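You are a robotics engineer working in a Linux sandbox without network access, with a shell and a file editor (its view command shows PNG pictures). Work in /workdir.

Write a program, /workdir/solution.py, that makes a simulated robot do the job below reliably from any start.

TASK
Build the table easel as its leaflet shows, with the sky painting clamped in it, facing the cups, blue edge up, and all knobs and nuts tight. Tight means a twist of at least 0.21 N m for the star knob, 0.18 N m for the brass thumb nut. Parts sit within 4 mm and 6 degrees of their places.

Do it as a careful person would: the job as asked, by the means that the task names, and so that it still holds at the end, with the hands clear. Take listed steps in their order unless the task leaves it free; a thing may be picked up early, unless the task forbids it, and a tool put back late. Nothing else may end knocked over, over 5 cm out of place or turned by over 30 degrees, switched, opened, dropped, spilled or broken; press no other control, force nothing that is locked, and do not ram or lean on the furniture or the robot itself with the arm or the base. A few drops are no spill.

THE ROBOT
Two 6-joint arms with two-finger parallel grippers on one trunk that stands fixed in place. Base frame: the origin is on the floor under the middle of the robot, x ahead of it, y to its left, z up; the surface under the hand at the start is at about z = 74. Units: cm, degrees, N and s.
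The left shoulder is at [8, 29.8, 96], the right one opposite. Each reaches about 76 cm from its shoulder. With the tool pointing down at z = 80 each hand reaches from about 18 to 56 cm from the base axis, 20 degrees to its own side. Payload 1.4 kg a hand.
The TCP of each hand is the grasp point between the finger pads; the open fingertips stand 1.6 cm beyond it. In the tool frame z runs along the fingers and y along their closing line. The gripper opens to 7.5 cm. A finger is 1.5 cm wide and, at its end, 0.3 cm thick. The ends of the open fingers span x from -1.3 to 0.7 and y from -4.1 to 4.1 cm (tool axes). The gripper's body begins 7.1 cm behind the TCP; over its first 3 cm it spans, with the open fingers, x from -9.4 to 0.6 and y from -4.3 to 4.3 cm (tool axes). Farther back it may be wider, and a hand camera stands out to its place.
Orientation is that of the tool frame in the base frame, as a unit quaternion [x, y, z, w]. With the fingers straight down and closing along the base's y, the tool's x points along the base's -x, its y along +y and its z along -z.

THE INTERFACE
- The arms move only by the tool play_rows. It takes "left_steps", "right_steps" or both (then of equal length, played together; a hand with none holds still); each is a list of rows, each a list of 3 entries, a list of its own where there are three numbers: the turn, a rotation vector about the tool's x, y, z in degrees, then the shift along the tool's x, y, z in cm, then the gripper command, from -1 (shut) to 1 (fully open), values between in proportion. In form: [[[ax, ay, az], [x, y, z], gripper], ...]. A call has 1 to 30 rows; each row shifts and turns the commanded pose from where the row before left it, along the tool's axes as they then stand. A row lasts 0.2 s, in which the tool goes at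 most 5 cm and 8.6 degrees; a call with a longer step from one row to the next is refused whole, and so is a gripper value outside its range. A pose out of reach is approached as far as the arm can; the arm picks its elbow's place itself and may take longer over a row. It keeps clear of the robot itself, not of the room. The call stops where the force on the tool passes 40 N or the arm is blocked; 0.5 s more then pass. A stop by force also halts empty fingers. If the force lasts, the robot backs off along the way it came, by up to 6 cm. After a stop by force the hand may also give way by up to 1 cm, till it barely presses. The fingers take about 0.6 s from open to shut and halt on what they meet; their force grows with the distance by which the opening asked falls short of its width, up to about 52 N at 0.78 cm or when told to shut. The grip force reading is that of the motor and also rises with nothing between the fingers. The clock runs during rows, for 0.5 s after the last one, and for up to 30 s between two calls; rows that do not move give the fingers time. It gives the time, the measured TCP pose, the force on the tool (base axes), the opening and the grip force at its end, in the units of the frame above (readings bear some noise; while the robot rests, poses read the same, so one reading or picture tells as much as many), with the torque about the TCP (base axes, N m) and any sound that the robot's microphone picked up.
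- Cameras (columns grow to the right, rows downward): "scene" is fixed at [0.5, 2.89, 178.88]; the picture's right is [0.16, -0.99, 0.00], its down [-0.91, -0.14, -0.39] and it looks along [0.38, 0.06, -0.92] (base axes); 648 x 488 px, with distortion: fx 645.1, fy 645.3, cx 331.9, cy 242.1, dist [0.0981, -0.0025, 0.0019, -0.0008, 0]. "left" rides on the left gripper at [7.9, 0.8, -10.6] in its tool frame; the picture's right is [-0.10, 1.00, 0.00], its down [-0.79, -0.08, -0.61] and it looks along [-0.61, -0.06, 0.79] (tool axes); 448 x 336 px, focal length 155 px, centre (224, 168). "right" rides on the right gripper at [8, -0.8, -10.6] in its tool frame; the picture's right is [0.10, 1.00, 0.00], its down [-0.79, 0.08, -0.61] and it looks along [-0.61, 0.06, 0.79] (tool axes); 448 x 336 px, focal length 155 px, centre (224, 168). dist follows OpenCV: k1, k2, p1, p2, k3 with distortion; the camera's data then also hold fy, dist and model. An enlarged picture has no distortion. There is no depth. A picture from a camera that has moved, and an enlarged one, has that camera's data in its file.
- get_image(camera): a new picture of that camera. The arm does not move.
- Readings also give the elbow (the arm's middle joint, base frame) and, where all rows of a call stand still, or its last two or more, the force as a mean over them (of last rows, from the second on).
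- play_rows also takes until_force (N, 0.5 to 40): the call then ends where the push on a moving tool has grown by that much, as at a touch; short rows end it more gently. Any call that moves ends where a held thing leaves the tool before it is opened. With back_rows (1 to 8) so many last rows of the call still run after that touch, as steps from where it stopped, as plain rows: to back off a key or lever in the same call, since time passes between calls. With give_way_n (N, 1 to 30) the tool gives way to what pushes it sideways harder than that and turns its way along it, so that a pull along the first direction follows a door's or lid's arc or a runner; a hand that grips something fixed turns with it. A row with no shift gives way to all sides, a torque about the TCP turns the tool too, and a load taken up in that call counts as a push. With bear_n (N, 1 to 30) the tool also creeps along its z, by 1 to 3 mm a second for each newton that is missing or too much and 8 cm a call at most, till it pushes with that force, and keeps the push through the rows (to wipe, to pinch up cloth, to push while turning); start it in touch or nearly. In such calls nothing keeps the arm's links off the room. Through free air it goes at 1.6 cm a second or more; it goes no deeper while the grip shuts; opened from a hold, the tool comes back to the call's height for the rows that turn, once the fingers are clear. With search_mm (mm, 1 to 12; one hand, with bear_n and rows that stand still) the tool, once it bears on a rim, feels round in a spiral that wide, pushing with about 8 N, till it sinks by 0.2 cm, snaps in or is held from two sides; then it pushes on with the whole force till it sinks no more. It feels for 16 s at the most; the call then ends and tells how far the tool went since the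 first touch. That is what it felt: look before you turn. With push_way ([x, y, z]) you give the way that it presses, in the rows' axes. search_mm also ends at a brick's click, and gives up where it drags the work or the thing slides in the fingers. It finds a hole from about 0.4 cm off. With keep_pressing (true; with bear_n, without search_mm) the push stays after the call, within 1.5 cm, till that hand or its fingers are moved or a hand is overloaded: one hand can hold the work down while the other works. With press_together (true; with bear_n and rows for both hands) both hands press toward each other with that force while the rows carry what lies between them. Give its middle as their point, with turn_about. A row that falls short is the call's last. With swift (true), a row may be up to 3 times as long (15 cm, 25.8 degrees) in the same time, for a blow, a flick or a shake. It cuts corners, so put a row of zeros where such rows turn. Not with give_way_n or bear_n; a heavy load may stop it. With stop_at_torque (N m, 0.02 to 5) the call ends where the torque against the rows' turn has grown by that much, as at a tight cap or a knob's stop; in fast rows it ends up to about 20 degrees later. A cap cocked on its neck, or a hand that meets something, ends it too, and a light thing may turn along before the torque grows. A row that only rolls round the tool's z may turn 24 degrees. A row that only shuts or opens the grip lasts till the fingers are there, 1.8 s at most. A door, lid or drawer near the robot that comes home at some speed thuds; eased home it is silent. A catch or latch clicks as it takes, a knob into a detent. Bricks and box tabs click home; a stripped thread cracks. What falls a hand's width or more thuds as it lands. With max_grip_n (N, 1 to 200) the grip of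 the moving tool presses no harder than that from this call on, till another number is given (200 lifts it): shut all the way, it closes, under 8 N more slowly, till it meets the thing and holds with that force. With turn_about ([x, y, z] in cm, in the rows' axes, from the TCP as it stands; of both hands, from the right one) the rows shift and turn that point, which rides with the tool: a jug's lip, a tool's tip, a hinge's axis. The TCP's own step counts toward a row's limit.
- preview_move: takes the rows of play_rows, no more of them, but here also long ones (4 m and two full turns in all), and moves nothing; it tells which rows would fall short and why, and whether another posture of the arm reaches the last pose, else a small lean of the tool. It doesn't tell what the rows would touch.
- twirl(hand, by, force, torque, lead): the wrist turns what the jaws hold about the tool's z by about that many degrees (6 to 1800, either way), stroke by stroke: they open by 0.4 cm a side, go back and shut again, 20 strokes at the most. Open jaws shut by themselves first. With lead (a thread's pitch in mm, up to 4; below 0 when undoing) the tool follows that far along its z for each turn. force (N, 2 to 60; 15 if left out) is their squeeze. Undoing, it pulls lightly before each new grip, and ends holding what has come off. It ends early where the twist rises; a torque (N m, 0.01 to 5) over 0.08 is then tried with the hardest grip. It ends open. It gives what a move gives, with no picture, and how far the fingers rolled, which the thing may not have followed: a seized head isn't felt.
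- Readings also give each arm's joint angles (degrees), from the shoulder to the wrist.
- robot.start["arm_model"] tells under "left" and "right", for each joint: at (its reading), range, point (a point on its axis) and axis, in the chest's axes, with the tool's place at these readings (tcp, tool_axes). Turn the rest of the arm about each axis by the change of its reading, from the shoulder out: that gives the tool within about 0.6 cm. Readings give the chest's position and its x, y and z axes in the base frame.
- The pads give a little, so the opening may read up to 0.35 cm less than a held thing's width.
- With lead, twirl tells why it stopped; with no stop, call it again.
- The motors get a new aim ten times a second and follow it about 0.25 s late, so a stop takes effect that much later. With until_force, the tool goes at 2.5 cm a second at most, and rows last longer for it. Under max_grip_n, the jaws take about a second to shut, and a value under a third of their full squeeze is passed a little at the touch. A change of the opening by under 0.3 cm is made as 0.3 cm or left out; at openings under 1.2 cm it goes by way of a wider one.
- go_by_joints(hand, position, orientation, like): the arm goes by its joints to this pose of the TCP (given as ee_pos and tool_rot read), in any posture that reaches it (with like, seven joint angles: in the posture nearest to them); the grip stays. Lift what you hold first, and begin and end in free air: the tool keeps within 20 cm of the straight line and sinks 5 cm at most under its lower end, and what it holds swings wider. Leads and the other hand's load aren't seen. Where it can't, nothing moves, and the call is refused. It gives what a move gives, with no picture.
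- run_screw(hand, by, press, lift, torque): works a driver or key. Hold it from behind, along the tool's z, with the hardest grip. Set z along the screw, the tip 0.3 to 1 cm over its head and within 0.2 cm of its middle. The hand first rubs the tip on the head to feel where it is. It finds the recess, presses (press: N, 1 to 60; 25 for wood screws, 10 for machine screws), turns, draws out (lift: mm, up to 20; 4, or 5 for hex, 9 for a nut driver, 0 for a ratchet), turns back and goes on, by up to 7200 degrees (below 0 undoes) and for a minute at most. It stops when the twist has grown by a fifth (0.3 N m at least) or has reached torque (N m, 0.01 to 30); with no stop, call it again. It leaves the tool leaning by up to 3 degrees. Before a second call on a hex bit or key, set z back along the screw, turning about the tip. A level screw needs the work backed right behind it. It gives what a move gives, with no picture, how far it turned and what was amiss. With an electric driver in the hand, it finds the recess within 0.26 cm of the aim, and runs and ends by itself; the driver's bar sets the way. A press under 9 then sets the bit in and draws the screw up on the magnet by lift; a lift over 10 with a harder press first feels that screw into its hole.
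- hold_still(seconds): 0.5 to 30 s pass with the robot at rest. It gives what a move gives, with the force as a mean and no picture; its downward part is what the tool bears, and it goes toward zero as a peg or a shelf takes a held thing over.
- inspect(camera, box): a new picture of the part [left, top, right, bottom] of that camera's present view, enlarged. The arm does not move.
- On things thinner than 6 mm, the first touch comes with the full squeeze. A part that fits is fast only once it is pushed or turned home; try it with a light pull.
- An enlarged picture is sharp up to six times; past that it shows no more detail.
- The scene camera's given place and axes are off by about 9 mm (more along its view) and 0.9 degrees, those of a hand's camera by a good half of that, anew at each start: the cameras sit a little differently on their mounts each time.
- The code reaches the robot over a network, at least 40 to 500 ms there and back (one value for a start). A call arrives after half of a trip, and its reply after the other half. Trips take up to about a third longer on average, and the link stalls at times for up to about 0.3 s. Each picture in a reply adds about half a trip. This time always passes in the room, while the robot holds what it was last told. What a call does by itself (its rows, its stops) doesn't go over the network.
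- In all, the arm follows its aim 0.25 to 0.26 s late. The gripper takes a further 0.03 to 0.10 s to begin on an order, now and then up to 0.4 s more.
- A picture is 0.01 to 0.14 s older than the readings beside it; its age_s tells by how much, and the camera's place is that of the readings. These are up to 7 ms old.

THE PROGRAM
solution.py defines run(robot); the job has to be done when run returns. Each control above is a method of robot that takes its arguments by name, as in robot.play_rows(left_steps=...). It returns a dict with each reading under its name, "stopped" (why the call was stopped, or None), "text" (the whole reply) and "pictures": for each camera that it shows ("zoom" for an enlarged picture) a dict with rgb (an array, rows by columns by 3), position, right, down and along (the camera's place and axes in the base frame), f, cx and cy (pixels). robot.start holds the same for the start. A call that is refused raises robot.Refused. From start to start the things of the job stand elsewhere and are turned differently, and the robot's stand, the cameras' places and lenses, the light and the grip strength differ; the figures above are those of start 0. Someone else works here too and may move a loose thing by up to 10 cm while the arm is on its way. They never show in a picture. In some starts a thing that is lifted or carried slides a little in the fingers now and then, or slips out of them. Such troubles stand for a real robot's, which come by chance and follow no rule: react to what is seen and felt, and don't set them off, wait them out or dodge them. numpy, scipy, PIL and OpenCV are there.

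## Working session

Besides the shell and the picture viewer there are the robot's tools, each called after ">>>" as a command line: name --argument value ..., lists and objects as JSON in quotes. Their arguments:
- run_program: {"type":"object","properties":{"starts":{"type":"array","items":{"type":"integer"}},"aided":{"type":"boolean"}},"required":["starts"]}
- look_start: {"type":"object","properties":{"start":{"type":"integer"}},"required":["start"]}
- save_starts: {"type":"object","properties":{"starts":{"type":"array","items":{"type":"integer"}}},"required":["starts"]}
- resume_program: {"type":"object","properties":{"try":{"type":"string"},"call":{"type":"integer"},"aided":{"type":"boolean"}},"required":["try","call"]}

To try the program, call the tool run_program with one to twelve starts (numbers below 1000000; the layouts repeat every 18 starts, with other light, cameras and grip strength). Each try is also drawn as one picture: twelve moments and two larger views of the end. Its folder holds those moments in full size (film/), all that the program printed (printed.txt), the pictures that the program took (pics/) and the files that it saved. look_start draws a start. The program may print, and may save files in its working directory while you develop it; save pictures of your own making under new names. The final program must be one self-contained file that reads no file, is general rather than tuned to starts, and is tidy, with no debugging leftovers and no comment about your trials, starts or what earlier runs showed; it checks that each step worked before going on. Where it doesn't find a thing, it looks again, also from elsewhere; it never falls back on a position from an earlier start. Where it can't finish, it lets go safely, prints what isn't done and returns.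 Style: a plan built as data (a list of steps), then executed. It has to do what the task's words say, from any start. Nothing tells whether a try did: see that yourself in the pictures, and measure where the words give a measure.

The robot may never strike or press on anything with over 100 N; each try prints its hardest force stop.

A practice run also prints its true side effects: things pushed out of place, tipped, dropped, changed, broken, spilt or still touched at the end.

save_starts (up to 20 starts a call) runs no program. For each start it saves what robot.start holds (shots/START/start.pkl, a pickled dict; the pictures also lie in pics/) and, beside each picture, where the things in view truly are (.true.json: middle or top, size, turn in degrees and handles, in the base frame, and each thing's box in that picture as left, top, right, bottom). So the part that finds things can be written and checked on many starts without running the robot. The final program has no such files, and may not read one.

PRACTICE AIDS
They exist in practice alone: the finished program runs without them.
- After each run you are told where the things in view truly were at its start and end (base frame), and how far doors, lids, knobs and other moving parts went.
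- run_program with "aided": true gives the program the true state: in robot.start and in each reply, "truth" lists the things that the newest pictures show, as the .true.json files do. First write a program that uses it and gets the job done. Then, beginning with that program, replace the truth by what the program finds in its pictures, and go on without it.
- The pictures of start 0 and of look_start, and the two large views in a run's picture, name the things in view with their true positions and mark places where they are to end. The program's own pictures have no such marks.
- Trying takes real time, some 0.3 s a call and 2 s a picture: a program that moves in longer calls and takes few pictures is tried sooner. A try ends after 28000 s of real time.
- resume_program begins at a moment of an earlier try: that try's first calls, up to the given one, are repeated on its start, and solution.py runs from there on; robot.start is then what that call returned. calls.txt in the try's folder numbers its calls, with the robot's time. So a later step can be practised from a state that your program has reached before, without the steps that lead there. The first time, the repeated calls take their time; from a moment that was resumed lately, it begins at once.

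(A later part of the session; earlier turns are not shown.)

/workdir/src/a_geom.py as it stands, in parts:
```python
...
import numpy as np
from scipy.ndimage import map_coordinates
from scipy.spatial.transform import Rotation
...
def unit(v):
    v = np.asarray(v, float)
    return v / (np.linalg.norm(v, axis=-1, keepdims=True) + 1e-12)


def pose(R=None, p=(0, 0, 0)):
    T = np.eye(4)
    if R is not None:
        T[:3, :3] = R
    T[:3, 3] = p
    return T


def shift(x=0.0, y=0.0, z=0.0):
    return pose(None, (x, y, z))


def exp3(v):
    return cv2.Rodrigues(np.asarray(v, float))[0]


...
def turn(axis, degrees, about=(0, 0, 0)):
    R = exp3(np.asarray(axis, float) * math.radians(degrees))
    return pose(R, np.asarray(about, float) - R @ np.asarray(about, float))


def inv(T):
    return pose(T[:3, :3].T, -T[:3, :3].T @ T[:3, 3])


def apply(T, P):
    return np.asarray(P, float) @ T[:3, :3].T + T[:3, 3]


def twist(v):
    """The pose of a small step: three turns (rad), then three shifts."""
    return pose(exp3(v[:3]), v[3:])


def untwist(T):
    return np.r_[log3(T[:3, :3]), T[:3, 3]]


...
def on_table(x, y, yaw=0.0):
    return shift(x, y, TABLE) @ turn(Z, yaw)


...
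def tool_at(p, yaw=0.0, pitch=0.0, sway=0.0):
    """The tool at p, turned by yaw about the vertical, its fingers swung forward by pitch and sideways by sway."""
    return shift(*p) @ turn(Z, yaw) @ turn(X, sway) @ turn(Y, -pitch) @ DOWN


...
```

View /workdir/tmp/a.png

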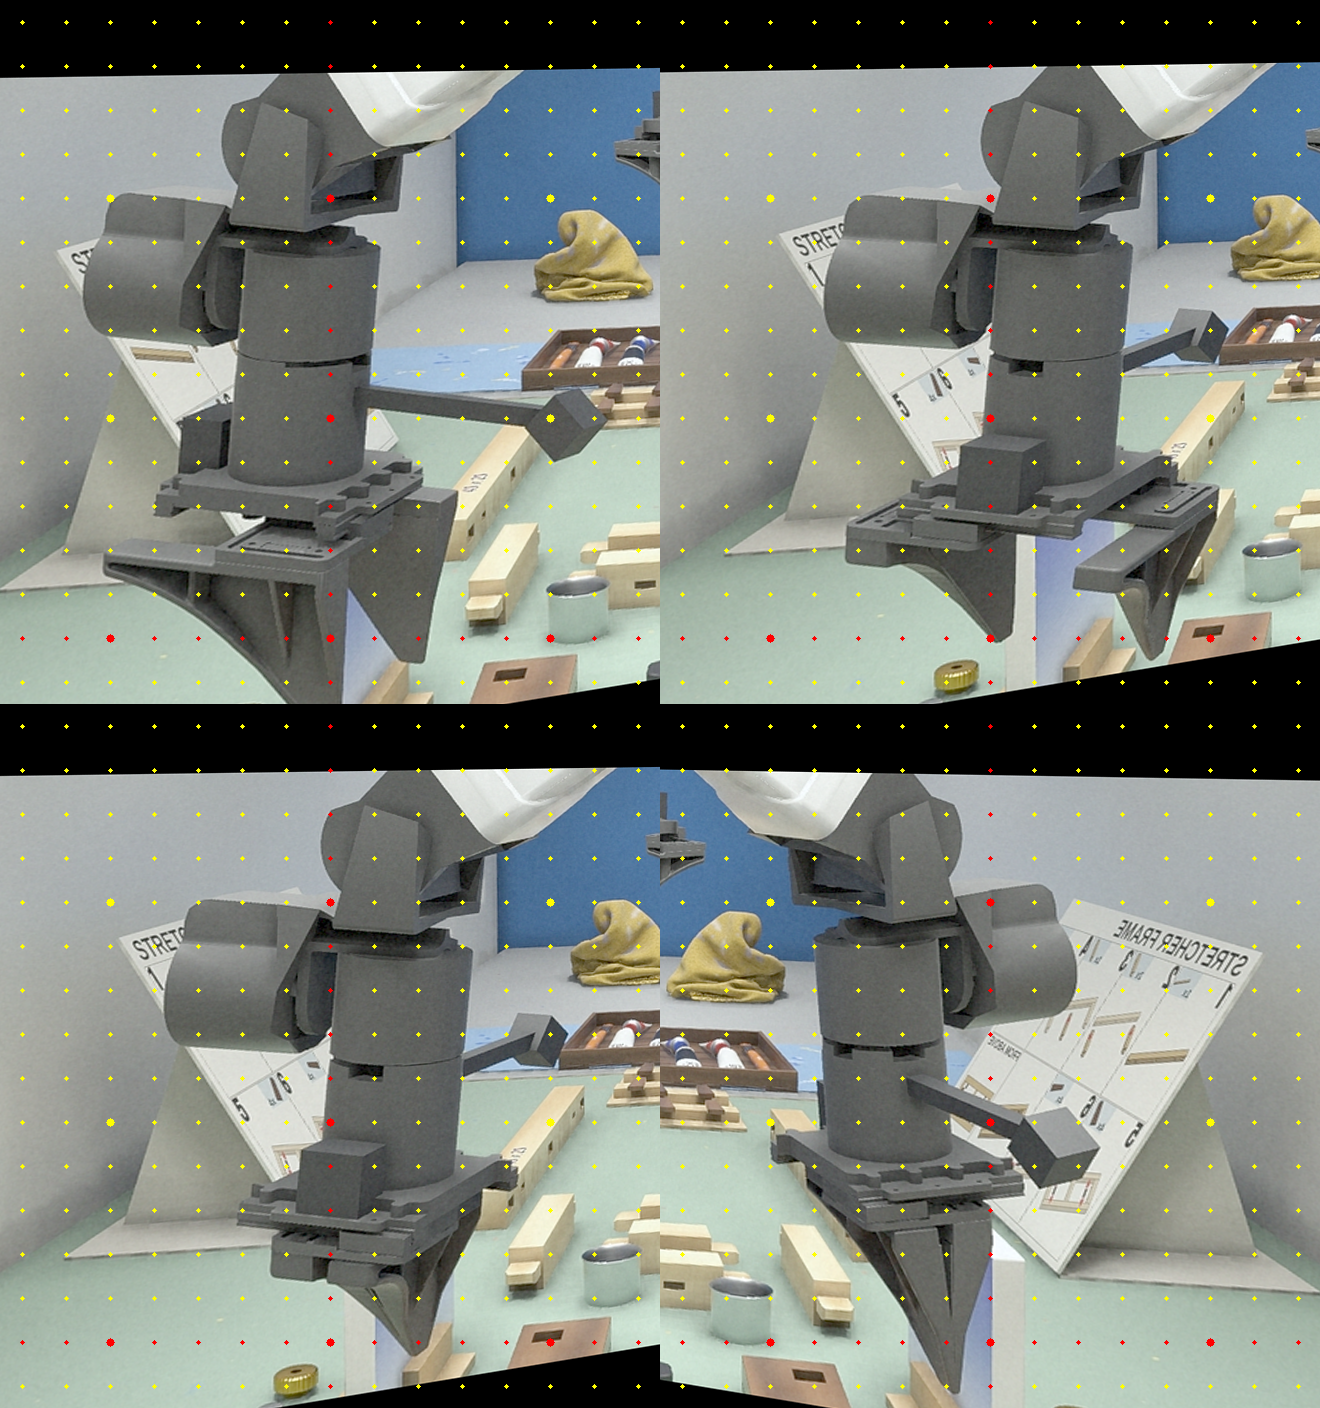

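```bash
cd /workdir; cat > exp_zoom.py <<'EOF'
import pickle
def quat(T): return Rotation.from_matrix(T[:3,:3]).as_quat().tolist()
def run(robot):
    log=[]
    def go(h,T):
        return robot.go_by_joints(hand=h,position=T[:3,3].tolist(),orientation=quat(T))
    S=robot.start['pictures']['scene']; C=pose(np.c_[S['right'],S['down'],S['along']],S['position'])
    def zoom(P,size):
        p=apply(inv(C),P); u=S['f']*p[:2]/p[2]+(S['cx'],S['cy']); w=max(54,size/p[2]*S['f']/2)
        r=robot.inspect(camera='scene',box=[int(max(0,u[0]-w)),int(max(0,u[1]-w*.75)),int(min(648,u[0]+w)),int(min(488,u[1]+w*.75))])
        return r['pictures']['zoom']
    go('right',tool_at((16,-52,101),yaw=-65))
    if S['position'][1]>60: go('left',tool_at((22,6,102),yaw=-55,pitch=30))
    else: go('left',tool_at((8,56,101),yaw=80))
    r=robot.get_image(camera='scene')
    tr=r['truth']
    for t in tr:
        try: log.append((t,zoom(t['centre'],max(t['size'])*1.4)))
        except robot.Refused: pass
    pickle.dump((tr,log),open('log.pkl','wb'))
EOF
cat src/a_geom.py exp_zoom.py > solution.py
```

```text
(no output)
```

>>> run_program --starts '[7,13,16]' --aided true

```text
start 7: the program ran to its end; ended at 9 s after 19 calls; force stops 0; side effects: none; picture: runs/008_start7/film.png
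truly, at the start (base frame, cm): easel base middle [30.4, 21.2, 77.5], turned -87.0 degrees; foot beam middle [17.4, 21.0, 75.8], turned -91.0 degrees; easel upright middle [32.1, 37.8, 74.9], turned -86.0 degrees; ledge peg middle [47.6, 7.1, 76.4], turned 139.0 degrees; dipper cup middle [20.0, -16.2, 75.7], turned -152.0 degrees; easel upright middle [30.3, 42.9, 74.9], turned -89.0 degrees; ledge peg middle [50.9, 11.1, 76.4], turned 45.0 degrees; dipper cup middle [32.9, -20.3, 75.7], turned -25.0 degrees; canvas ledge middle [27.9, 51.8, 76.0], turned 18.0 degrees; sky painting middle [43.8, -5.5, 81.3], turned -91.0 degrees; top clamp middle [33.9, -2.5, 75.1], turned -86.0 degrees; head rail middle [17.8, -3.4, 74.6], turned -98.0 degrees; star knob middle [24.1, -0.8, 74.7], turned 79.0 degrees; brass thumb nut middle [50.6, 37.7, 74.7], turned 54.0 degrees; star knob middle [25.4, -9.0, 74.7], turned -179.0 degrees; brass thumb nut middle [50.8, -6.6, 74.7], turned 33.0 degrees
truly, at the end (base frame, cm): easel base middle [30.4, 21.2, 77.5], turned -87.0 degrees; foot beam middle [17.4, 21.0, 75.8], turned -91.0 degrees; easel upright middle [32.1, 37.8, 74.9], turned -86.0 degrees; ledge peg middle [47.6, 7.1, 76.4], turned 139.0 degrees; dipper cup middle [20.0, -16.2, 75.7], turned -152.0 degrees; easel upright middle [30.3, 42.9, 74.9], turned -89.0 degrees; ledge peg middle [50.9, 11.1, 76.4], turned 45.0 degrees; dipper cup middle [32.9, -20.3, 75.7], turned -25.0 degrees; canvas ledge middle [27.9, 51.8, 76.0], turned 18.0 degrees; sky painting middle [43.8, -5.5, 81.3], turned -91.0 degrees; top clamp middle [33.9, -2.5, 75.1], turned -86.0 degrees; head rail middle [17.8, -3.4, 74.6], turned -98.0 degrees; star knob middle [24.1, -0.8, 74.7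], turned 79.0 degrees; brass thumb nut middle [50.6, 37.7, 74.7], turned 54.0 degrees; star knob middle [25.4, -9.0, 74.7], turned -179.0 degrees; brass thumb nut middle [50.8, -6.6, 74.7], turned 33.0 degrees

start 13: the program ran to its end; ended at 6 s after 19 calls; force stops 0; side effects: none; picture: runs/008_start13/film.png
truly, at the start (base frame, cm): easel base middle [40.5, 3.1, 77.5], turned -96.0 degrees; foot beam middle [25.8, 5.8, 75.8], turned -88.0 degrees; easel upright middle [42.6, 22.2, 74.9], turned -93.0 degrees; ledge peg middle [63.2, -3.1, 76.4], turned 52.0 degrees; dipper cup middle [27.7, -27.8, 75.7], turned 9.0 degrees; easel upright middle [39.0, 27.7, 74.9], turned -88.0 degrees; ledge peg middle [60.7, 30.0, 76.4], turned 107.0 degrees; dipper cup middle [39.1, -22.4, 75.7], turned 67.0 degrees; canvas ledge middle [35.5, 38.0, 76.0], turned 9.0 degrees; sky painting middle [56.0, -22.5, 81.3], turned -86.0 degrees; top clamp middle [46.7, -23.8, 75.1], turned -88.0 degrees; head rail middle [27.0, -14.9, 74.6], turned -96.0 degrees; star knob middle [34.5, -30.2, 74.7], turned -179.0 degrees; brass thumb nut middle [58.0, -3.1, 74.7], turned 117.0 degrees; star knob middle [52.7, -4.0, 74.7], turned 20.0 degrees; brass thumb nut middle [68.4, -13.5, 74.7], turned -25.0 degrees
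truly, at the end (base frame, cm): easel base middle [40.5, 3.1, 77.5], turned -96.0 degrees; foot beam middle [25.8, 5.8, 75.8], turned -88.0 degrees; easel upright middle [42.6, 22.2, 74.9], turned -93.0 degrees; ledge peg middle [63.2, -3.1, 76.4], turned 52.0 degrees; dipper cup middle [27.7, -27.8, 75.7], turned 9.0 degrees; easel upright middle [39.0, 27.7, 74.9], turned -88.0 degrees; ledge peg middle [60.7, 30.0, 76.4], turned 107.0 degrees; dipper cup middle [39.1, -22.4, 75.7], turned 67.0 degrees; canvas ledge middle [35.5, 38.0, 76.0], turned 9.0 degrees; sky painting middle [56.0, -22.5, 81.3], turned -86.0 degrees; top clamp middle [46.7, -23.8, 75.1], turned -88.0 degrees; head rail middle [27.0, -14.9, 74.6], turned -96.0 degrees; star knob middle [34.5, -30.2, 74.7], turned -179.0 degrees; brass thumb nut middle [58.0, -3.1, 74.7], turned 117.0 degrees; star knob middle [52.7, -4.0, 74.7], turned 20.0 degrees; brass thumb nut middle [68.4, -13.5, 74.7], turned -25.0 degrees

start 16: the program ran to its end; ended at 10 s after 19 calls; force stops 0; side effects: none; picture: runs/008_start16/film.png
truly, at the start (base frame, cm): easel base middle [38.7, 16.4, 77.5], turned -84.0 degrees; foot beam middle [23.2, 15.3, 75.8], turned -81.0 degrees; easel upright middle [37.4, 33.3, 74.9], turned -89.0 degrees; ledge peg middle [54.8, 1.9, 76.4], turned -58.0 degrees; dipper cup middle [30.1, -13.6, 75.7], turned 87.0 degrees; easel upright middle [37.9, 38.3, 74.9], turned -88.0 degrees; ledge peg middle [57.1, 8.3, 76.4], turned -124.0 degrees; dipper cup middle [32.7, -24.5, 75.7], turned 99.0 degrees; canvas ledge middle [39.3, 46.1, 76.0], turned 11.0 degrees; sky painting middle [49.9, -13.1, 81.3], turned -83.0 degrees; top clamp middle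 [39.4, -6.6, 75.1], turned -97.0 degrees; head rail middle [22.8, -7.7, 74.6], turned -82.0 degrees; star knob middle [51.8, 7.8, 74.7], turned 69.0 degrees; brass thumb nut middle [46.6, -0.4, 74.7], turned 74.0 degrees; star knob middle [31.2, -6.4, 74.7], turned -37.0 degrees; brass thumb nut middle [65.4, 1.5, 74.7], turned 169.0 degrees
truly, at the end (base frame, cm): easel base middle [38.7, 16.4, 77.5], turned -84.0 degrees; foot beam middle [23.2, 15.3, 75.8], turned -81.0 degrees; easel upright middle [37.4, 33.3, 74.9], turned -89.0 degrees; ledge peg middle [54.8, 1.9, 76.4], turned -58.0 degrees; dipper cup middle [30.1, -13.6, 75.7], turned 87.0 degrees; easel upright middle [37.9, 38.3, 74.9], turned -88.0 degrees; ledge peg middle [57.1, 8.3, 76.4], turned -124.0 degrees; dipper cup middle [32.7, -24.5, 75.7], turned 99.0 degrees; canvas ledge middle [39.3, 46.1, 76.0], turned 11.0 degrees; sky painting middle [49.9, -13.1, 81.3], turned -83.0 degrees; top clamp middle [39.4, -6.6, 75.1], turned -97.0 degrees; head rail middle [22.8, -7.7, 74.6], turned -82.0 degrees; star knob middle [51.8, 7.8, 74.7], turned 69.0 degrees; brass thumb nut middle [46.6, -0.4, 74.7], turned 74.0 degrees; star knob middle [31.2, -6.4, 74.7], turned -37.0 degrees; brass thumb nut middle [65.4, 1.5, 74.7], turned 169.0 degrees
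```

```bash
cd /workdir; cat > t4.py <<'EOF'
import pickle,cv2,numpy as np
tr,log=pickle.load(open('runs/008_start7/log.pkl','rb'))
ims=[]
for t,p in log:
    print(t['name'],p['rgb'].shape,p['f'])
    if t['name'] in ('top clamp','brass thumb nut','sky painting','star knob','canvas ledge') and len(ims)<6: ims.append(cv2.resize(p['rgb'],(648,488)))
cv2.imwrite('tmp/a.png',np.vstack([np.hstack(ims[:3]),np.hstack(ims[3:6])])[...,::-1])
EOF
python3 t4.py
```

```text
easel base (488, 648, 3) 1673.5
foot beam (488, 648, 3) 1712.8
easel upright (488, 648, 3) 1364.2
ledge peg (488, 648, 3) 3312.9
dipper cup (488, 648, 3) 3322.2
easel upright (488, 648, 3) 1278.0
ledge peg (488, 648, 3) 3318.9
dipper cup (488, 648, 3) 3312.9
canvas ledge (488, 648, 3) 1397.5
sky painting (488, 648, 3) 2958.3
top clamp (488, 648, 3) 3308.0
head rail (488, 648, 3) 3318.9
star knob (488, 648, 3) 3318.9
brass thumb nut (488, 648, 3) 3328.8
star knob (488, 648, 3) 3315.7
brass thumb nut (488, 648, 3) 3312.9
```

View /workdir/tmp/a.png

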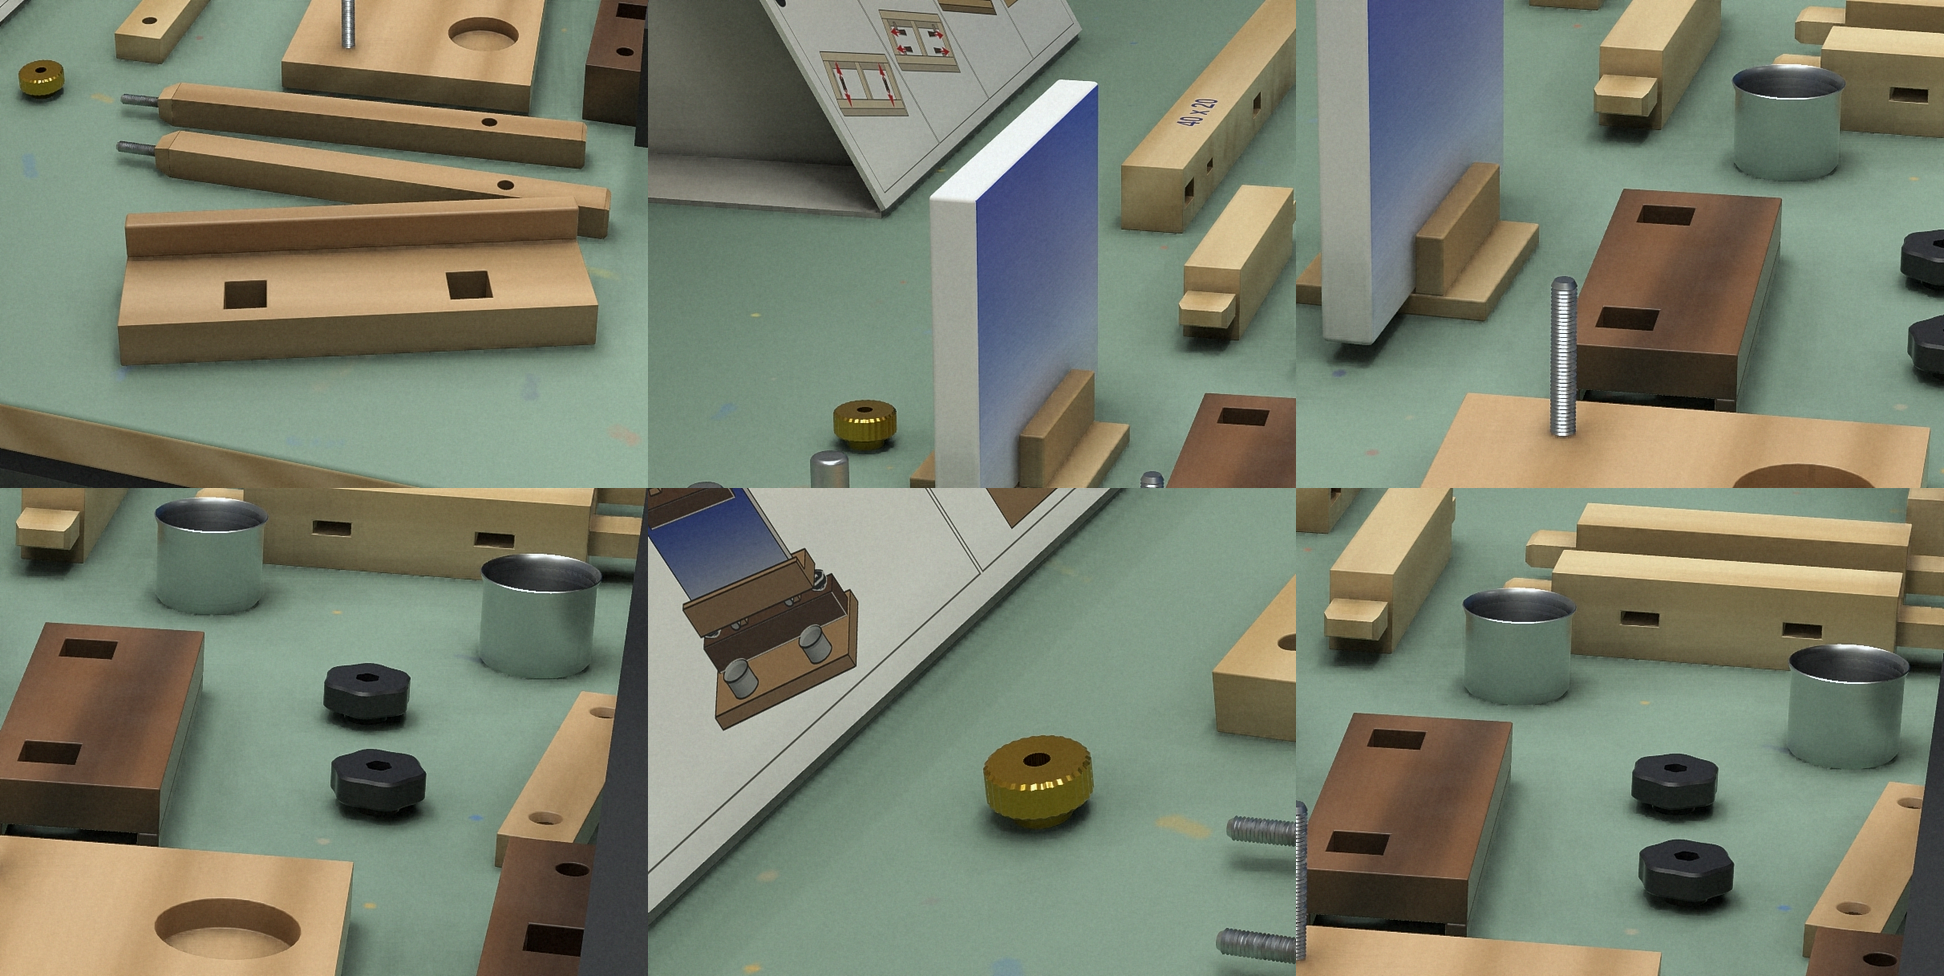

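```bash
cd /workdir; sed -i 's/^from scipy.ndimage import map_coordinates/from scipy.spatial import ConvexHull/' src/a_geom.py; cat > src/b_shape.py <<'EOF'


# ---------------------------------------------------------------- models of the things

class Shape:
    """Convex solids, which hide and obstruct, and the edges that a camera can see on them."""

    STEP = 0.15

    def __init__(self):
        self.solids, self.barrels = [], []
        self.points, self.tangents = np.zeros((0, 3)), np.zeros((0, 3))

    def solid(self, corners):
        corners = np.asarray(corners, float)
        planes = np.unique(np.round(ConvexHull(corners).equations, 5), axis=0)
        middle = (corners.min(0) + corners.max(0)) / 2
        self.solids.append((planes, middle, np.linalg.norm(corners - middle, axis=1).max(), corners))
        return self

    def trace(self, points, tangents):
        self.points = np.vstack([self.points, points])
        self.tangents = np.vstack([self.tangents, unit(tangents)])
        return self

    def line(self, *path):
        for a, b in zip(np.array(path[:-1], float), np.array(path[1:], float)):
            n = max(1, round(np.linalg.norm(b - a) / self.STEP))
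            self.trace(a + ((np.arange(n) + 0.5) / n)[:, None] * (b - a), np.tile(b - a, (n, 1)))
        return self

    def frame(self, xs, ys, z):
        return self.line(*[(xs[i], ys[j], z) for i, j in ((0, 0), (1, 0), (1, 1), (0, 1), (0, 0))])

    def ring(self, middle, radius, u=X, v=Y):
        a = np.linspace(0, 2 * np.pi, max(16, round(2 * np.pi * radius / self.STEP)), endpoint=False)[:, None]
        return self.trace(middle + radius * (np.cos(a) * u + np.sin(a) * v), np.cos(a) * v - np.sin(a) * u)

    def box(self, xs, ys, zs):
        return self.solid(list(itertools.product(xs, ys, zs)))

    def block(self, xs, ys, zs):
        for x, y in itertools.product(xs, ys):
            self.line((x, y, zs[0]), (x, y, zs[1]))
        return self.frame(xs, ys, zs[0]).frame(xs, ys, zs[1]).box(xs, ys, zs)

    def bar(self, xs, section):
        """A straight piece along x with the given outline in y and z."""
        for x in xs:
            self.line(*[(x, y, z) for y, z in section + section[:1]])
        for y, z in section:
            self.line((xs[0], y, z), (xs[1], y, z))
        return self

    def cylinder(self, x, y, zs, radii, sides=14):
        a = np.linspace(0, 2 * np.pi, sides, endpoint=False)
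        return self.solid([(x + r * np.cos(t), y + r * np.sin(t), z) for z, r in zip(zs, radii) for t in a])

    def barrel(self, x, y, zs, radius, top_radius=None):
        radii = (radius, top_radius or radius)
        self.barrels.append((x, y, zs, radii))
        return self.cylinder(x, y, zs, radii)

    def outline(self, eye):
        """Edge points and their directions, with the flanks of round pieces as they appear from eye."""
        P, D = [self.points], [self.tangents]
        for x, y, zs, radii in self.barrels:
            far = math.hypot(eye[0] - x, eye[1] - y)
            if far > 1.3 * max(radii):
                n = max(2, round((zs[1] - zs[0]) / self.STEP))
                s = (np.arange(n) + 0.5) / n
                r = radii[0] + s * (radii[1] - radii[0])
                for way in (-1, 1):
                    a = math.atan2(eye[1] - y, eye[0] - x) + way * math.acos(radii[0] / far)
                    P.append(np.c_[x + r * math.cos(a), y + r * math.sin(a), zs[0] + s * (zs[1] - zs[0])])
                    D.append(np.tile(unit(P[-1][-1] - P[-1][0]), (n, 1)))
        return np.vstack(P), np.vstack(D)

    def corners(self):
        return np.vstack([solid[3] for solid in self.solids])

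    def hides(self, eye, P, inset):
        """Which of the points lie behind a solid, seen from eye."""
        hidden = np.zeros(len(P), bool)
        ray = P - eye
        length = np.linalg.norm(ray, axis=1) + 1e-9
        for planes, middle, radius, _ in self.solids:
            along = np.clip(ray @ (middle - eye) / length, 0, length)
            near = np.flatnonzero(np.linalg.norm(eye + ray * (along / length)[:, None] - middle, axis=1) < radius + 0.5)
            if len(near):
                start = planes[:, :3] @ eye + planes[:, 3] + inset
                rate = ray[near] @ planes[:, :3].T + 1e-12
                cross = -start / rate
                enter = np.where(rate < 0, cross, 0).max(1)
                hidden[near] |= np.maximum(enter, 0) < np.minimum(np.where(rate > 0, cross, 1).min(1), 1)
        return hidden

    def distance(self, P):
        """A lower bound of each point's distance from the solids."""
        return np.min([(P @ planes[:, :3].T + planes[:, 3]).max(1) for planes, *_ in self.solids], axis=0)


def both(v, about=0.0):
    return about - v, about + v


class Body:
    """A shape at a pose, which may ride on another body."""

    def __init__(self, kind, shape, local, parent=None):
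        self.kind, self.shape, self.local, self.parent = kind, shape, local, parent

    @property
    def T(self):
        return self.local if self.parent is None else self.parent.T @ self.local

    def place(self, T):
        self.local = T if self.parent is None else inv(self.parent.T) @ T

    def attach(self, parent):
        T = self.T
        self.parent = parent
        self.place(T)

    def chain(self):
        return [self] + (self.parent.chain() if self.parent else [])
EOF
cat > src/d_view.py <<'EOF'


# ---------------------------------------------------------------- fitting models to pictures

def picture_pose(picture):
    R = np.c_[picture["right"], picture["down"], picture["along"]]
    return pose(Rotation.from_matrix(R).as_matrix(), picture["position"])


class View:
    """A picture with the body that took it."""

    def __init__(self, picture, camera):
        self.camera, self.rgb = camera, np.ascontiguousarray(picture["rgb"])
        self.f = np.array([picture["f"], picture.get("fy", picture["f"])])
        self.centre = np.array([picture["cx"], picture["cy"]]) - 0.5
        self.size = np.array(self.rgb.shape[1::-1])
        if picture.get("dist") is not None:
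            K = np.array([[self.f[0], 0, self.centre[0]], [0, self.f[1], self.centre[1]], [0, 0, 1]])
            self.rgb = cv2.undistort(self.rgb, K, np.asarray(picture["dist"], float))
        tone = cv2.GaussianBlur(np.sqrt(self.rgb.astype(np.float32) + 8), (0, 0), 0.8)
        self.gx = cv2.Scharr(tone, -1, 1, 0) / 32
        self.gy = cv2.Scharr(tone, -1, 0, 1) / 32
        self.grain = max(0.03, float(np.median(np.linalg.norm(self.gx, axis=2))))

    def project(self, Q):
        """Pixels of points given in the camera's axes."""
        return Q[..., :2] / np.maximum(Q[..., 2:], 1e-3) * self.f + self.centre

    def pixels(self, P):
        return self.project(apply(inv(self.camera.T), P))

    def inside(self, U, border=3):
        return np.all((U >= border) & (U <= self.size - 1 - border), axis=-1)

    def rays(self, U):
        return np.concatenate([(U - self.centre) / self.f, np.ones(U.shape[:-1] + (1,))], -1) @ self.camera.T[:3, :3].T

    def ground(self, U, z):
        """Where the rays of these pixels meet the level z."""
        eye, rays = self.camera.T[:3, 3], self.rays(np.asarray(U, float))
        return eye + rays * ((z - eye[2]) / np.minimum(rays[..., 2:], -1e-3))

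    def hidden(self, P, screens, owner=None):
        eye, hidden = self.camera.T[:3, 3], np.zeros(len(P), bool)
        for body in screens:
            back = inv(body.T)
            inset = 0.06 if body is owner else -0.15 if body.kind == "robot" else 0.03
            hidden |= body.shape.hides(apply(back, eye), apply(back, P), inset)
        return hidden

    def normals(self, T, P, D):
        """Pixels, unit normals and foreshortening of the edge points of a body at T."""
        M = inv(self.camera.T) @ T
        Q, E = apply(M, P), D @ M[:3, :3].T
        way = E[:, :2] - Q[:, :2] * (E[:, 2:] / np.maximum(Q[:, 2:], 1e-3))
        return self.project(Q), unit(np.c_[-way[:, 1], way[:, 0]]), np.linalg.norm(way, axis=1), Q

    def visible(self, body, screens, spacing=3.0):
        """The body's edge points that this picture can show, thinned out to a few pixels apart."""
        T = body.T
        P, D = body.shape.outline(apply(inv(T), self.camera.T[:3, 3]))
        U, N, length, Q = self.normals(T, P, D)
        keep = np.flatnonzero(self.inside(U) & (Q[:, 2] > 2) & (length > 0.2))
        if len(keep):
            stride = np.cumsum(Shape.STEP * length[keep] * self.f[0] / Q[keep, 2] / spacing).astype(int)
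            keep = keep[np.r_[True, np.diff(stride) > 0]]
            keep = keep[~self.hidden(apply(T, P[keep]), [body] + [s for s in screens if s is not body], body)]
        return P[keep], D[keep]

    def response(self, U, N):
        """How strongly the colour changes across the normals N (and not along them), in units of the grain."""
        at = U.astype(np.float32)
        gx, gy = (cv2.remap(g, at[..., 0], at[..., 1], cv2.INTER_LINEAR) for g in (self.gx, self.gy))
        nx, ny = N[:, None, 0, None], N[:, None, 1, None]
        across = np.linalg.norm(gx * nx + gy * ny, axis=2)
        return np.maximum(across - 0.7 * np.linalg.norm(gy * nx - gx * ny, axis=2), 0) / self.grain

    def edges_near(self, U, N, reach):
        """For each point, the offset along its normal to the likeliest edge, and that edge's weight."""
        steps = np.arange(-math.ceil(reach) - 1, math.ceil(reach) + 2, dtype=float)
        line = U[:, None] + steps[None, :, None] * N[:, None]
        side = 1.2 * np.c_[-N[:, 1], N[:, 0]][:, None]
        S = (self.response(line - side, N) + self.response(line, N) + self.response(line + side, N)) / 3
        mid = S[:, 1:-1]
        peaks = np.where((mid >= S[:, :-2]) & (mid > S[:, 2:]) & (mid > 1.6), mid / (mid + 5), 0)
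        best = (peaks * np.exp(-0.7 * (steps[1:-1] / reach) ** 2)).argmax(1)
        rows = np.arange(len(U))
        a, b, c = S[rows, best], S[rows, best + 1], S[rows, best + 2]
        offset = steps[best + 1] + np.clip(0.5 * (a - c) / np.minimum(a - 2 * b + c, -1e-6), -0.5, 0.5)
        return offset, np.minimum(peaks[rows, best] * 1.8, 1.0)

    def support(self, body, screens):
        """The share of the body's visible edge points that the picture confirms, and their number."""
        P, D = self.visible(body, screens)
        if len(P) < 4:
            return 0.0, 0
        U, N, _, Q = self.normals(body.T, P, D)
        tolerance = np.clip(0.07 * self.f[0] / np.median(Q[:, 2]), 1.0, 3.0)
        offset, weight = self.edges_near(U, N, tolerance + 0.5)
        return float(np.mean((weight > 0) & (np.abs(offset) < tolerance))), len(P)


def play(turns=(0, 0, 0), shifts=(0, 0, 0)):
    """How far a body may be off: turns (degrees) and shifts (cm) along its parent's axes, as columns."""
    sigma = np.r_[np.radians(np.broadcast_to(turns, 3)), np.broadcast_to(shifts, 3)]
    return np.diag(sigma)[:, sigma > 0]


def pivot_of(body):
    """A held thing turns about the grasp point, all else about its own origin (given in the parent's axes)."""
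    return np.zeros(3) if body.parent is not None and body.parent.kind == "tool" else body.local[:3, 3]


def nudged(local, pivot, step):
    return shift(*pivot) @ twist(step) @ shift(*-pivot) @ local


def edge_terms(view, body, P, D, reach, columns):
    """Residuals (pixels), weights and derivatives by the free bodies' steps for one body in one view."""
    T, C = body.T, view.camera.T
    U, N, _, Q = view.normals(T, P, D)
    offset, weight = view.edges_near(U, N, reach)
    depth = np.maximum(Q[:, 2:], 1.0)
    slope = np.c_[N * view.f, -np.sum(N * view.f * Q[:, :2], 1, keepdims=True) / depth] / depth @ C[:3, :3].T
    world = apply(T, P)
    J = np.zeros((len(P), max(span.stop for span, _ in columns.values())))
    for sign, chain in ((1, body.chain()), (-1, view.camera.chain())):
        for node in chain:
            if node in columns:
                span, basis = columns[node]
                frame = node.parent.T if node.parent else np.eye(4)
                arm = world - apply(frame, pivot_of(node))
                J[:, span] += sign * np.c_[np.cross(arm, slope) @ frame[:3, :3], slope @ frame[:3, :3]] @ basis
    return offset, weight * view.inside(U, 1), J


def fit(views, targets, free, screens, reaches=(6, 4, 3, 2, 1.5)):
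    """Move the free bodies, each within its play, till the targets' edges lie on those in the views.

    Returns, for each free body, the step that it made and the covariance left."""
    columns, n = {}, 0
    for body, basis in free.items():
        columns[body] = slice(n, n + basis.shape[1]), basis
        n += basis.shape[1]
    first = {body: (body.local, pivot_of(body)) for body in free}
    a, H = np.zeros(n), np.eye(n)
    for k, reach in enumerate(reaches):
        if k % 2 == 0:
            seen = [(view, body, *view.visible(body, screens)) for view in views for body in targets]
        terms = [edge_terms(*item, reach, columns) for item in seen if len(item[2]) >= 4]
        if not terms:
            break
        r, w, J = (np.concatenate(part) for part in zip(*terms))
        step = np.zeros(n)
        for scale in (0.8, 0.5, 0.35, 0.3, 0.3):
            W = w / (1 + ((r - J @ step) / (scale * reach)) ** 2) ** 2 / (0.6 + 0.25 * reach) ** 2
            H = J.T @ (J * W[:, None]) + np.eye(n)
            step = np.linalg.solve(H, J.T @ (W * r) - a)
        a += step
        for body, (span, basis) in columns.items():
            body.local = nudged(*first[body], basis @ a[span])
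    spread = np.linalg.inv(H)
    return {body: (basis @ a[span], basis @ spread[span, span] @ basis.T) for body, (span, basis) in columns.items()}
EOF
cat > dims.py <<'EOF'
D0=dict(bt=1.8,sx=10.0,sy=4.2,sr=0.39,cx=6.4,cy=-3.9,cr=2.25,
 bh=0.5,ux=5.0,bs=1.0,
 ul=24.0,ut=1.0,uw=0.55,uh=5.5,uhr=0.45,usr=0.3,uc=0.2,
 lt=2.0,lw=0.8,ly=1.1,ls=1.0,lx=5.0,lo=0.0,
 kt=1.6,kw=0.6,ky=1.1,ks=1.0,kx=5.0,
 rx=5.0,rr=0.7,rh=0.4,
 ph=2.4,pr=0.37,pe=0.25,
 cb=2.05,ct=2.2,ch=3.4,
 nh=0.5,nr=1.3,nb=0.8,nc=0.15,nt=1.17,ni=0.3,
 gh=0.45,gr=1.55,gb=0.9,gt=1.4,gi=0.4,gc=0.12)
def shapes(d):
    g=type('G',(),d); S={}
    s=S['easel base']=Shape().block(both(12.5),both(7.25),(0,g.bt))
    for k in (-1,1):
        s.barrel(k*g.sx,g.sy,(g.bt,6.85),g.sr).ring((k*g.sx,g.sy,7.0),g.sr-.1).ring((k*g.cx,g.cy,g.bt),g.cr)
    s=S['foot beam']=Shape().block(both(12),both(2),(0,3.6))
    for k in (-1,1): s.ring((k*g.sx,0,3.6),g.bh).frame(both(g.bs,k*g.ux),both(g.bs),3.6)
    s=S['easel upright']=Shape().block(both(.9),both(.9),(g.uc,g.ul-g.ut)).frame(both(g.uw),both(g.uw),g.ul).barrel(0,0,(g.ul,26.1),g.usr).ring((0,0,26.2),g.usr-.05)
    s.solid([(a*w,b*w,z) for a in (-1,1) for b in (-1,1) for w,z in ((.9,g.ul-g.ut),(g.uw,g.ul))])
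    for a in (-1,1):
        s.ring((0,a*.9,g.uh),g.uhr,X,Z)
        for b in (-1,1): s.line((a*.9,b*.9,g.ul-g.ut),(a*g.uw,b*g.uw,g.ul))
    s=S['canvas ledge']=Shape().bar(both(10.5),[(2.8,0),(2.8,g.lt),(-2.8+g.lw,g.lt),(-2.8+g.lw,4),(-2.8+g.lo,4),(-2.8,0)]).box(both(10.5),both(2.8),(0,g.lt)).box(both(10.5),(-2.8,-2.8+g.lw),(0,4))
    for k in (-1,1): s.frame(both(g.ls,k*g.lx),both(g.ls,g.ly),g.lt)
    s=S['top clamp']=Shape().block(both(7.5),both(2.9),(2.3-g.kt,2.3)).block(both(7.5),(-2.9,-2.9+g.kw),(0,2.3-g.kt))
    for k in (-1,1): s.frame(both(g.ks,k*g.kx),both(g.ks,g.ky),2.3)
    s=S['head rail']=Shape().block(both(6.8),both(1.2),(0,1.2))
    for k in (-1,1): s.ring((k*g.rx,0,1.2),g.rr)
    S['ledge peg']=Shape().barrel(0,0,(0,g.ph),g.pr).barrel(0,0,(g.ph,4.9-g.pe),.7).ring((0,0,g.ph),.7).ring((0,0,4.9-g.pe),.7).ring((0,0,0),g.pr)
    S['dipper cup']=Shape().barrel(0,0,(0,g.ch),g.cb,g.ct).ring((0,0,g.ch),g.ct).ring((0,0,0),g.cb)
    S['brass thumb nut']=Shape().barrel(0,0,(g.nh,1.5-g.nc),g.nr).barrel(0,0,(0,g.nh),g.nb).ring((0,0,g.nh),g.nr).ring((0,0,1.5),g.nt).ring((0,0,1.5),g.ni).ring((0,0,0),g.nb)
    S['star knob']=Shape().barrel(0,0,(g.gh,1.5-g.gc),g.gr).barrel(0,0,(0,g.gh),g.gb).ring((0,0,g.gh),g.gr).ring((0,0,1.5),g.gt).ring((0,0,1.5),g.gi)
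    S['sky painting']=Shape().block(both(9),both(.9),(.8,13.8))
    return S
def truth_pose(t):
    T=on_table(t['centre'][0],t['centre'][1],t['yaw'])
    if t['name']=='easel upright': T=T@shift(0,-13.1,.9)@turn(X,-90)
    return T
EOF
cat > dev.py <<'EOF'
import pickle,glob,json,sys,time
for f in sorted(glob.glob('/workdir/src/[a-y]_*.py')): exec(compile(open(f).read(),f,'exec'))
np.set_printoptions(precision=2,suppress=True,linewidth=170)
def draw(view,bodies,screens=None,scale=1,gamma=1):
    im=cv2.resize((255*(view.rgb/255)**gamma).astype(np.uint8),None,fx=scale,fy=scale,interpolation=cv2.INTER_CUBIC)
    for b in bodies:
        P,D=view.visible(b,screens if screens is not None else bodies,spacing=3.0/min(scale,1.5))
        if len(P)==0: continue
        U,N,_,Q=view.normals(b.T,P,D); o,w=view.edges_near(U,N,2)
        for u,oo,ww in zip(U,o,w):
            p=((u+.5)*scale-.5)*16
            cv2.circle(im,(int(p[0]),int(p[1])),14,(0,255,255) if ww>0 and abs(oo)<1 else (255,0,0),-1,cv2.LINE_AA,4)
    return im
def sheet(ims,path='tmp/a.png',cols=3,size=None):
    h=max(i.shape[0] for i in ims);w=max(i.shape[1] for i in ims)
    W=np.zeros((h*((len(ims)+cols-1)//cols),w*cols,3),np.uint8)
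    for k,i in enumerate(ims): W[k//cols*h:k//cols*h+i.shape[0],k%cols*w:k%cols*w+i.shape[1]]=i
    cv2.imwrite(path,W[...,::-1])
def shift_search(view,bodies,screens,R=60,step=1):
    US=[];NS=[]
    for b in bodies:
        P,D=view.visible(b,screens,spacing=6)
        if len(P): U,N,_,Q=view.normals(b.T,P,D); US.append(U);NS.append(N)
    U=np.vstack(US);N=np.vstack(NS)
    k=np.random.default_rng(0).permutation(len(U))[:200];U=U[k];N=N[k]
    g=np.stack(np.meshgrid(np.arange(-R,R+1,step),np.arange(-R,R+1,step)),-1).reshape(-1,2)
    S=view.response(U[:,None]+g[None],N); S=(S/(S+5)).mean(0)
    d=g[S.argmax()]; c=U.mean(0)
    a,b=unit(view.rays(c+d)),unit(view.rays(c))
    T=view.camera.T.copy(); T[:3,:3]=exp3(np.cross(a,b))@T[:3,:3]; view.camera.place(T)
    return d,S.max()
EOF
cat > t5.py <<'EOF'
exec(open('dev.py').read()); exec(open('dims.py').read())
S=shapes(D0)
data=[]
for s in (7,13,16):
    tr,log=pickle.load(open(f'runs/008_start{s}/log.pkl','rb'))
    B=[Body(t['name'],S[t['name']],truth_pose(t)) for t in tr]
    cam=Body('camera',None,picture_pose(log[0][1]))
    V=[View(p,cam) for t,p in log]
    print(shift_search(V[0],B,B,R=70,step=2))
    big=[b for b in B if b.kind in('easel base','foot beam','easel upright','canvas ledge','top clamp','head rail')]
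    fit([v for v in V if v.f[0]<2500],big,{cam:play(1,1)},B,reaches=(12,10,8,6,6,4))
    free={b:play((0,0,1),(.1,.1,0)) for b in B}; free[cam]=play(.5,.5)
    fit(V,B,free,B,reaches=(12,10,8,6,6,4,4,3))
    print(untwist(inv(picture_pose(log[0][1]))@cam.T))
    data.append((B,V,cam))
pickle.dump([([(b.kind,b.local) for b in B],cam.local) for B,V,cam in data],open('tmp/fit0.pkl','wb'))
B,V,cam=data[2]
sheet([draw(V[i],B) for i in (0,1,2,8,10,13)])
EOF
time python3 t5.py
```

```text
(array([30, 26]), np.float64(0.42209535025292005))
[ 0.01 -0.01  0.   -0.95 -0.09 -0.81]
(array([0, 2]), np.float64(0.6163890252126629))
[-0.01  0.    0.01 -0.03 -0.88 -0.92]
(array([-22, -22]), np.float64(0.4631464232596469))
[-0.02  0.02 -0.   -0.18 -0.43  1.11]
real	0m8.645s
user	0m10.914s
sys	0m0.688s
```

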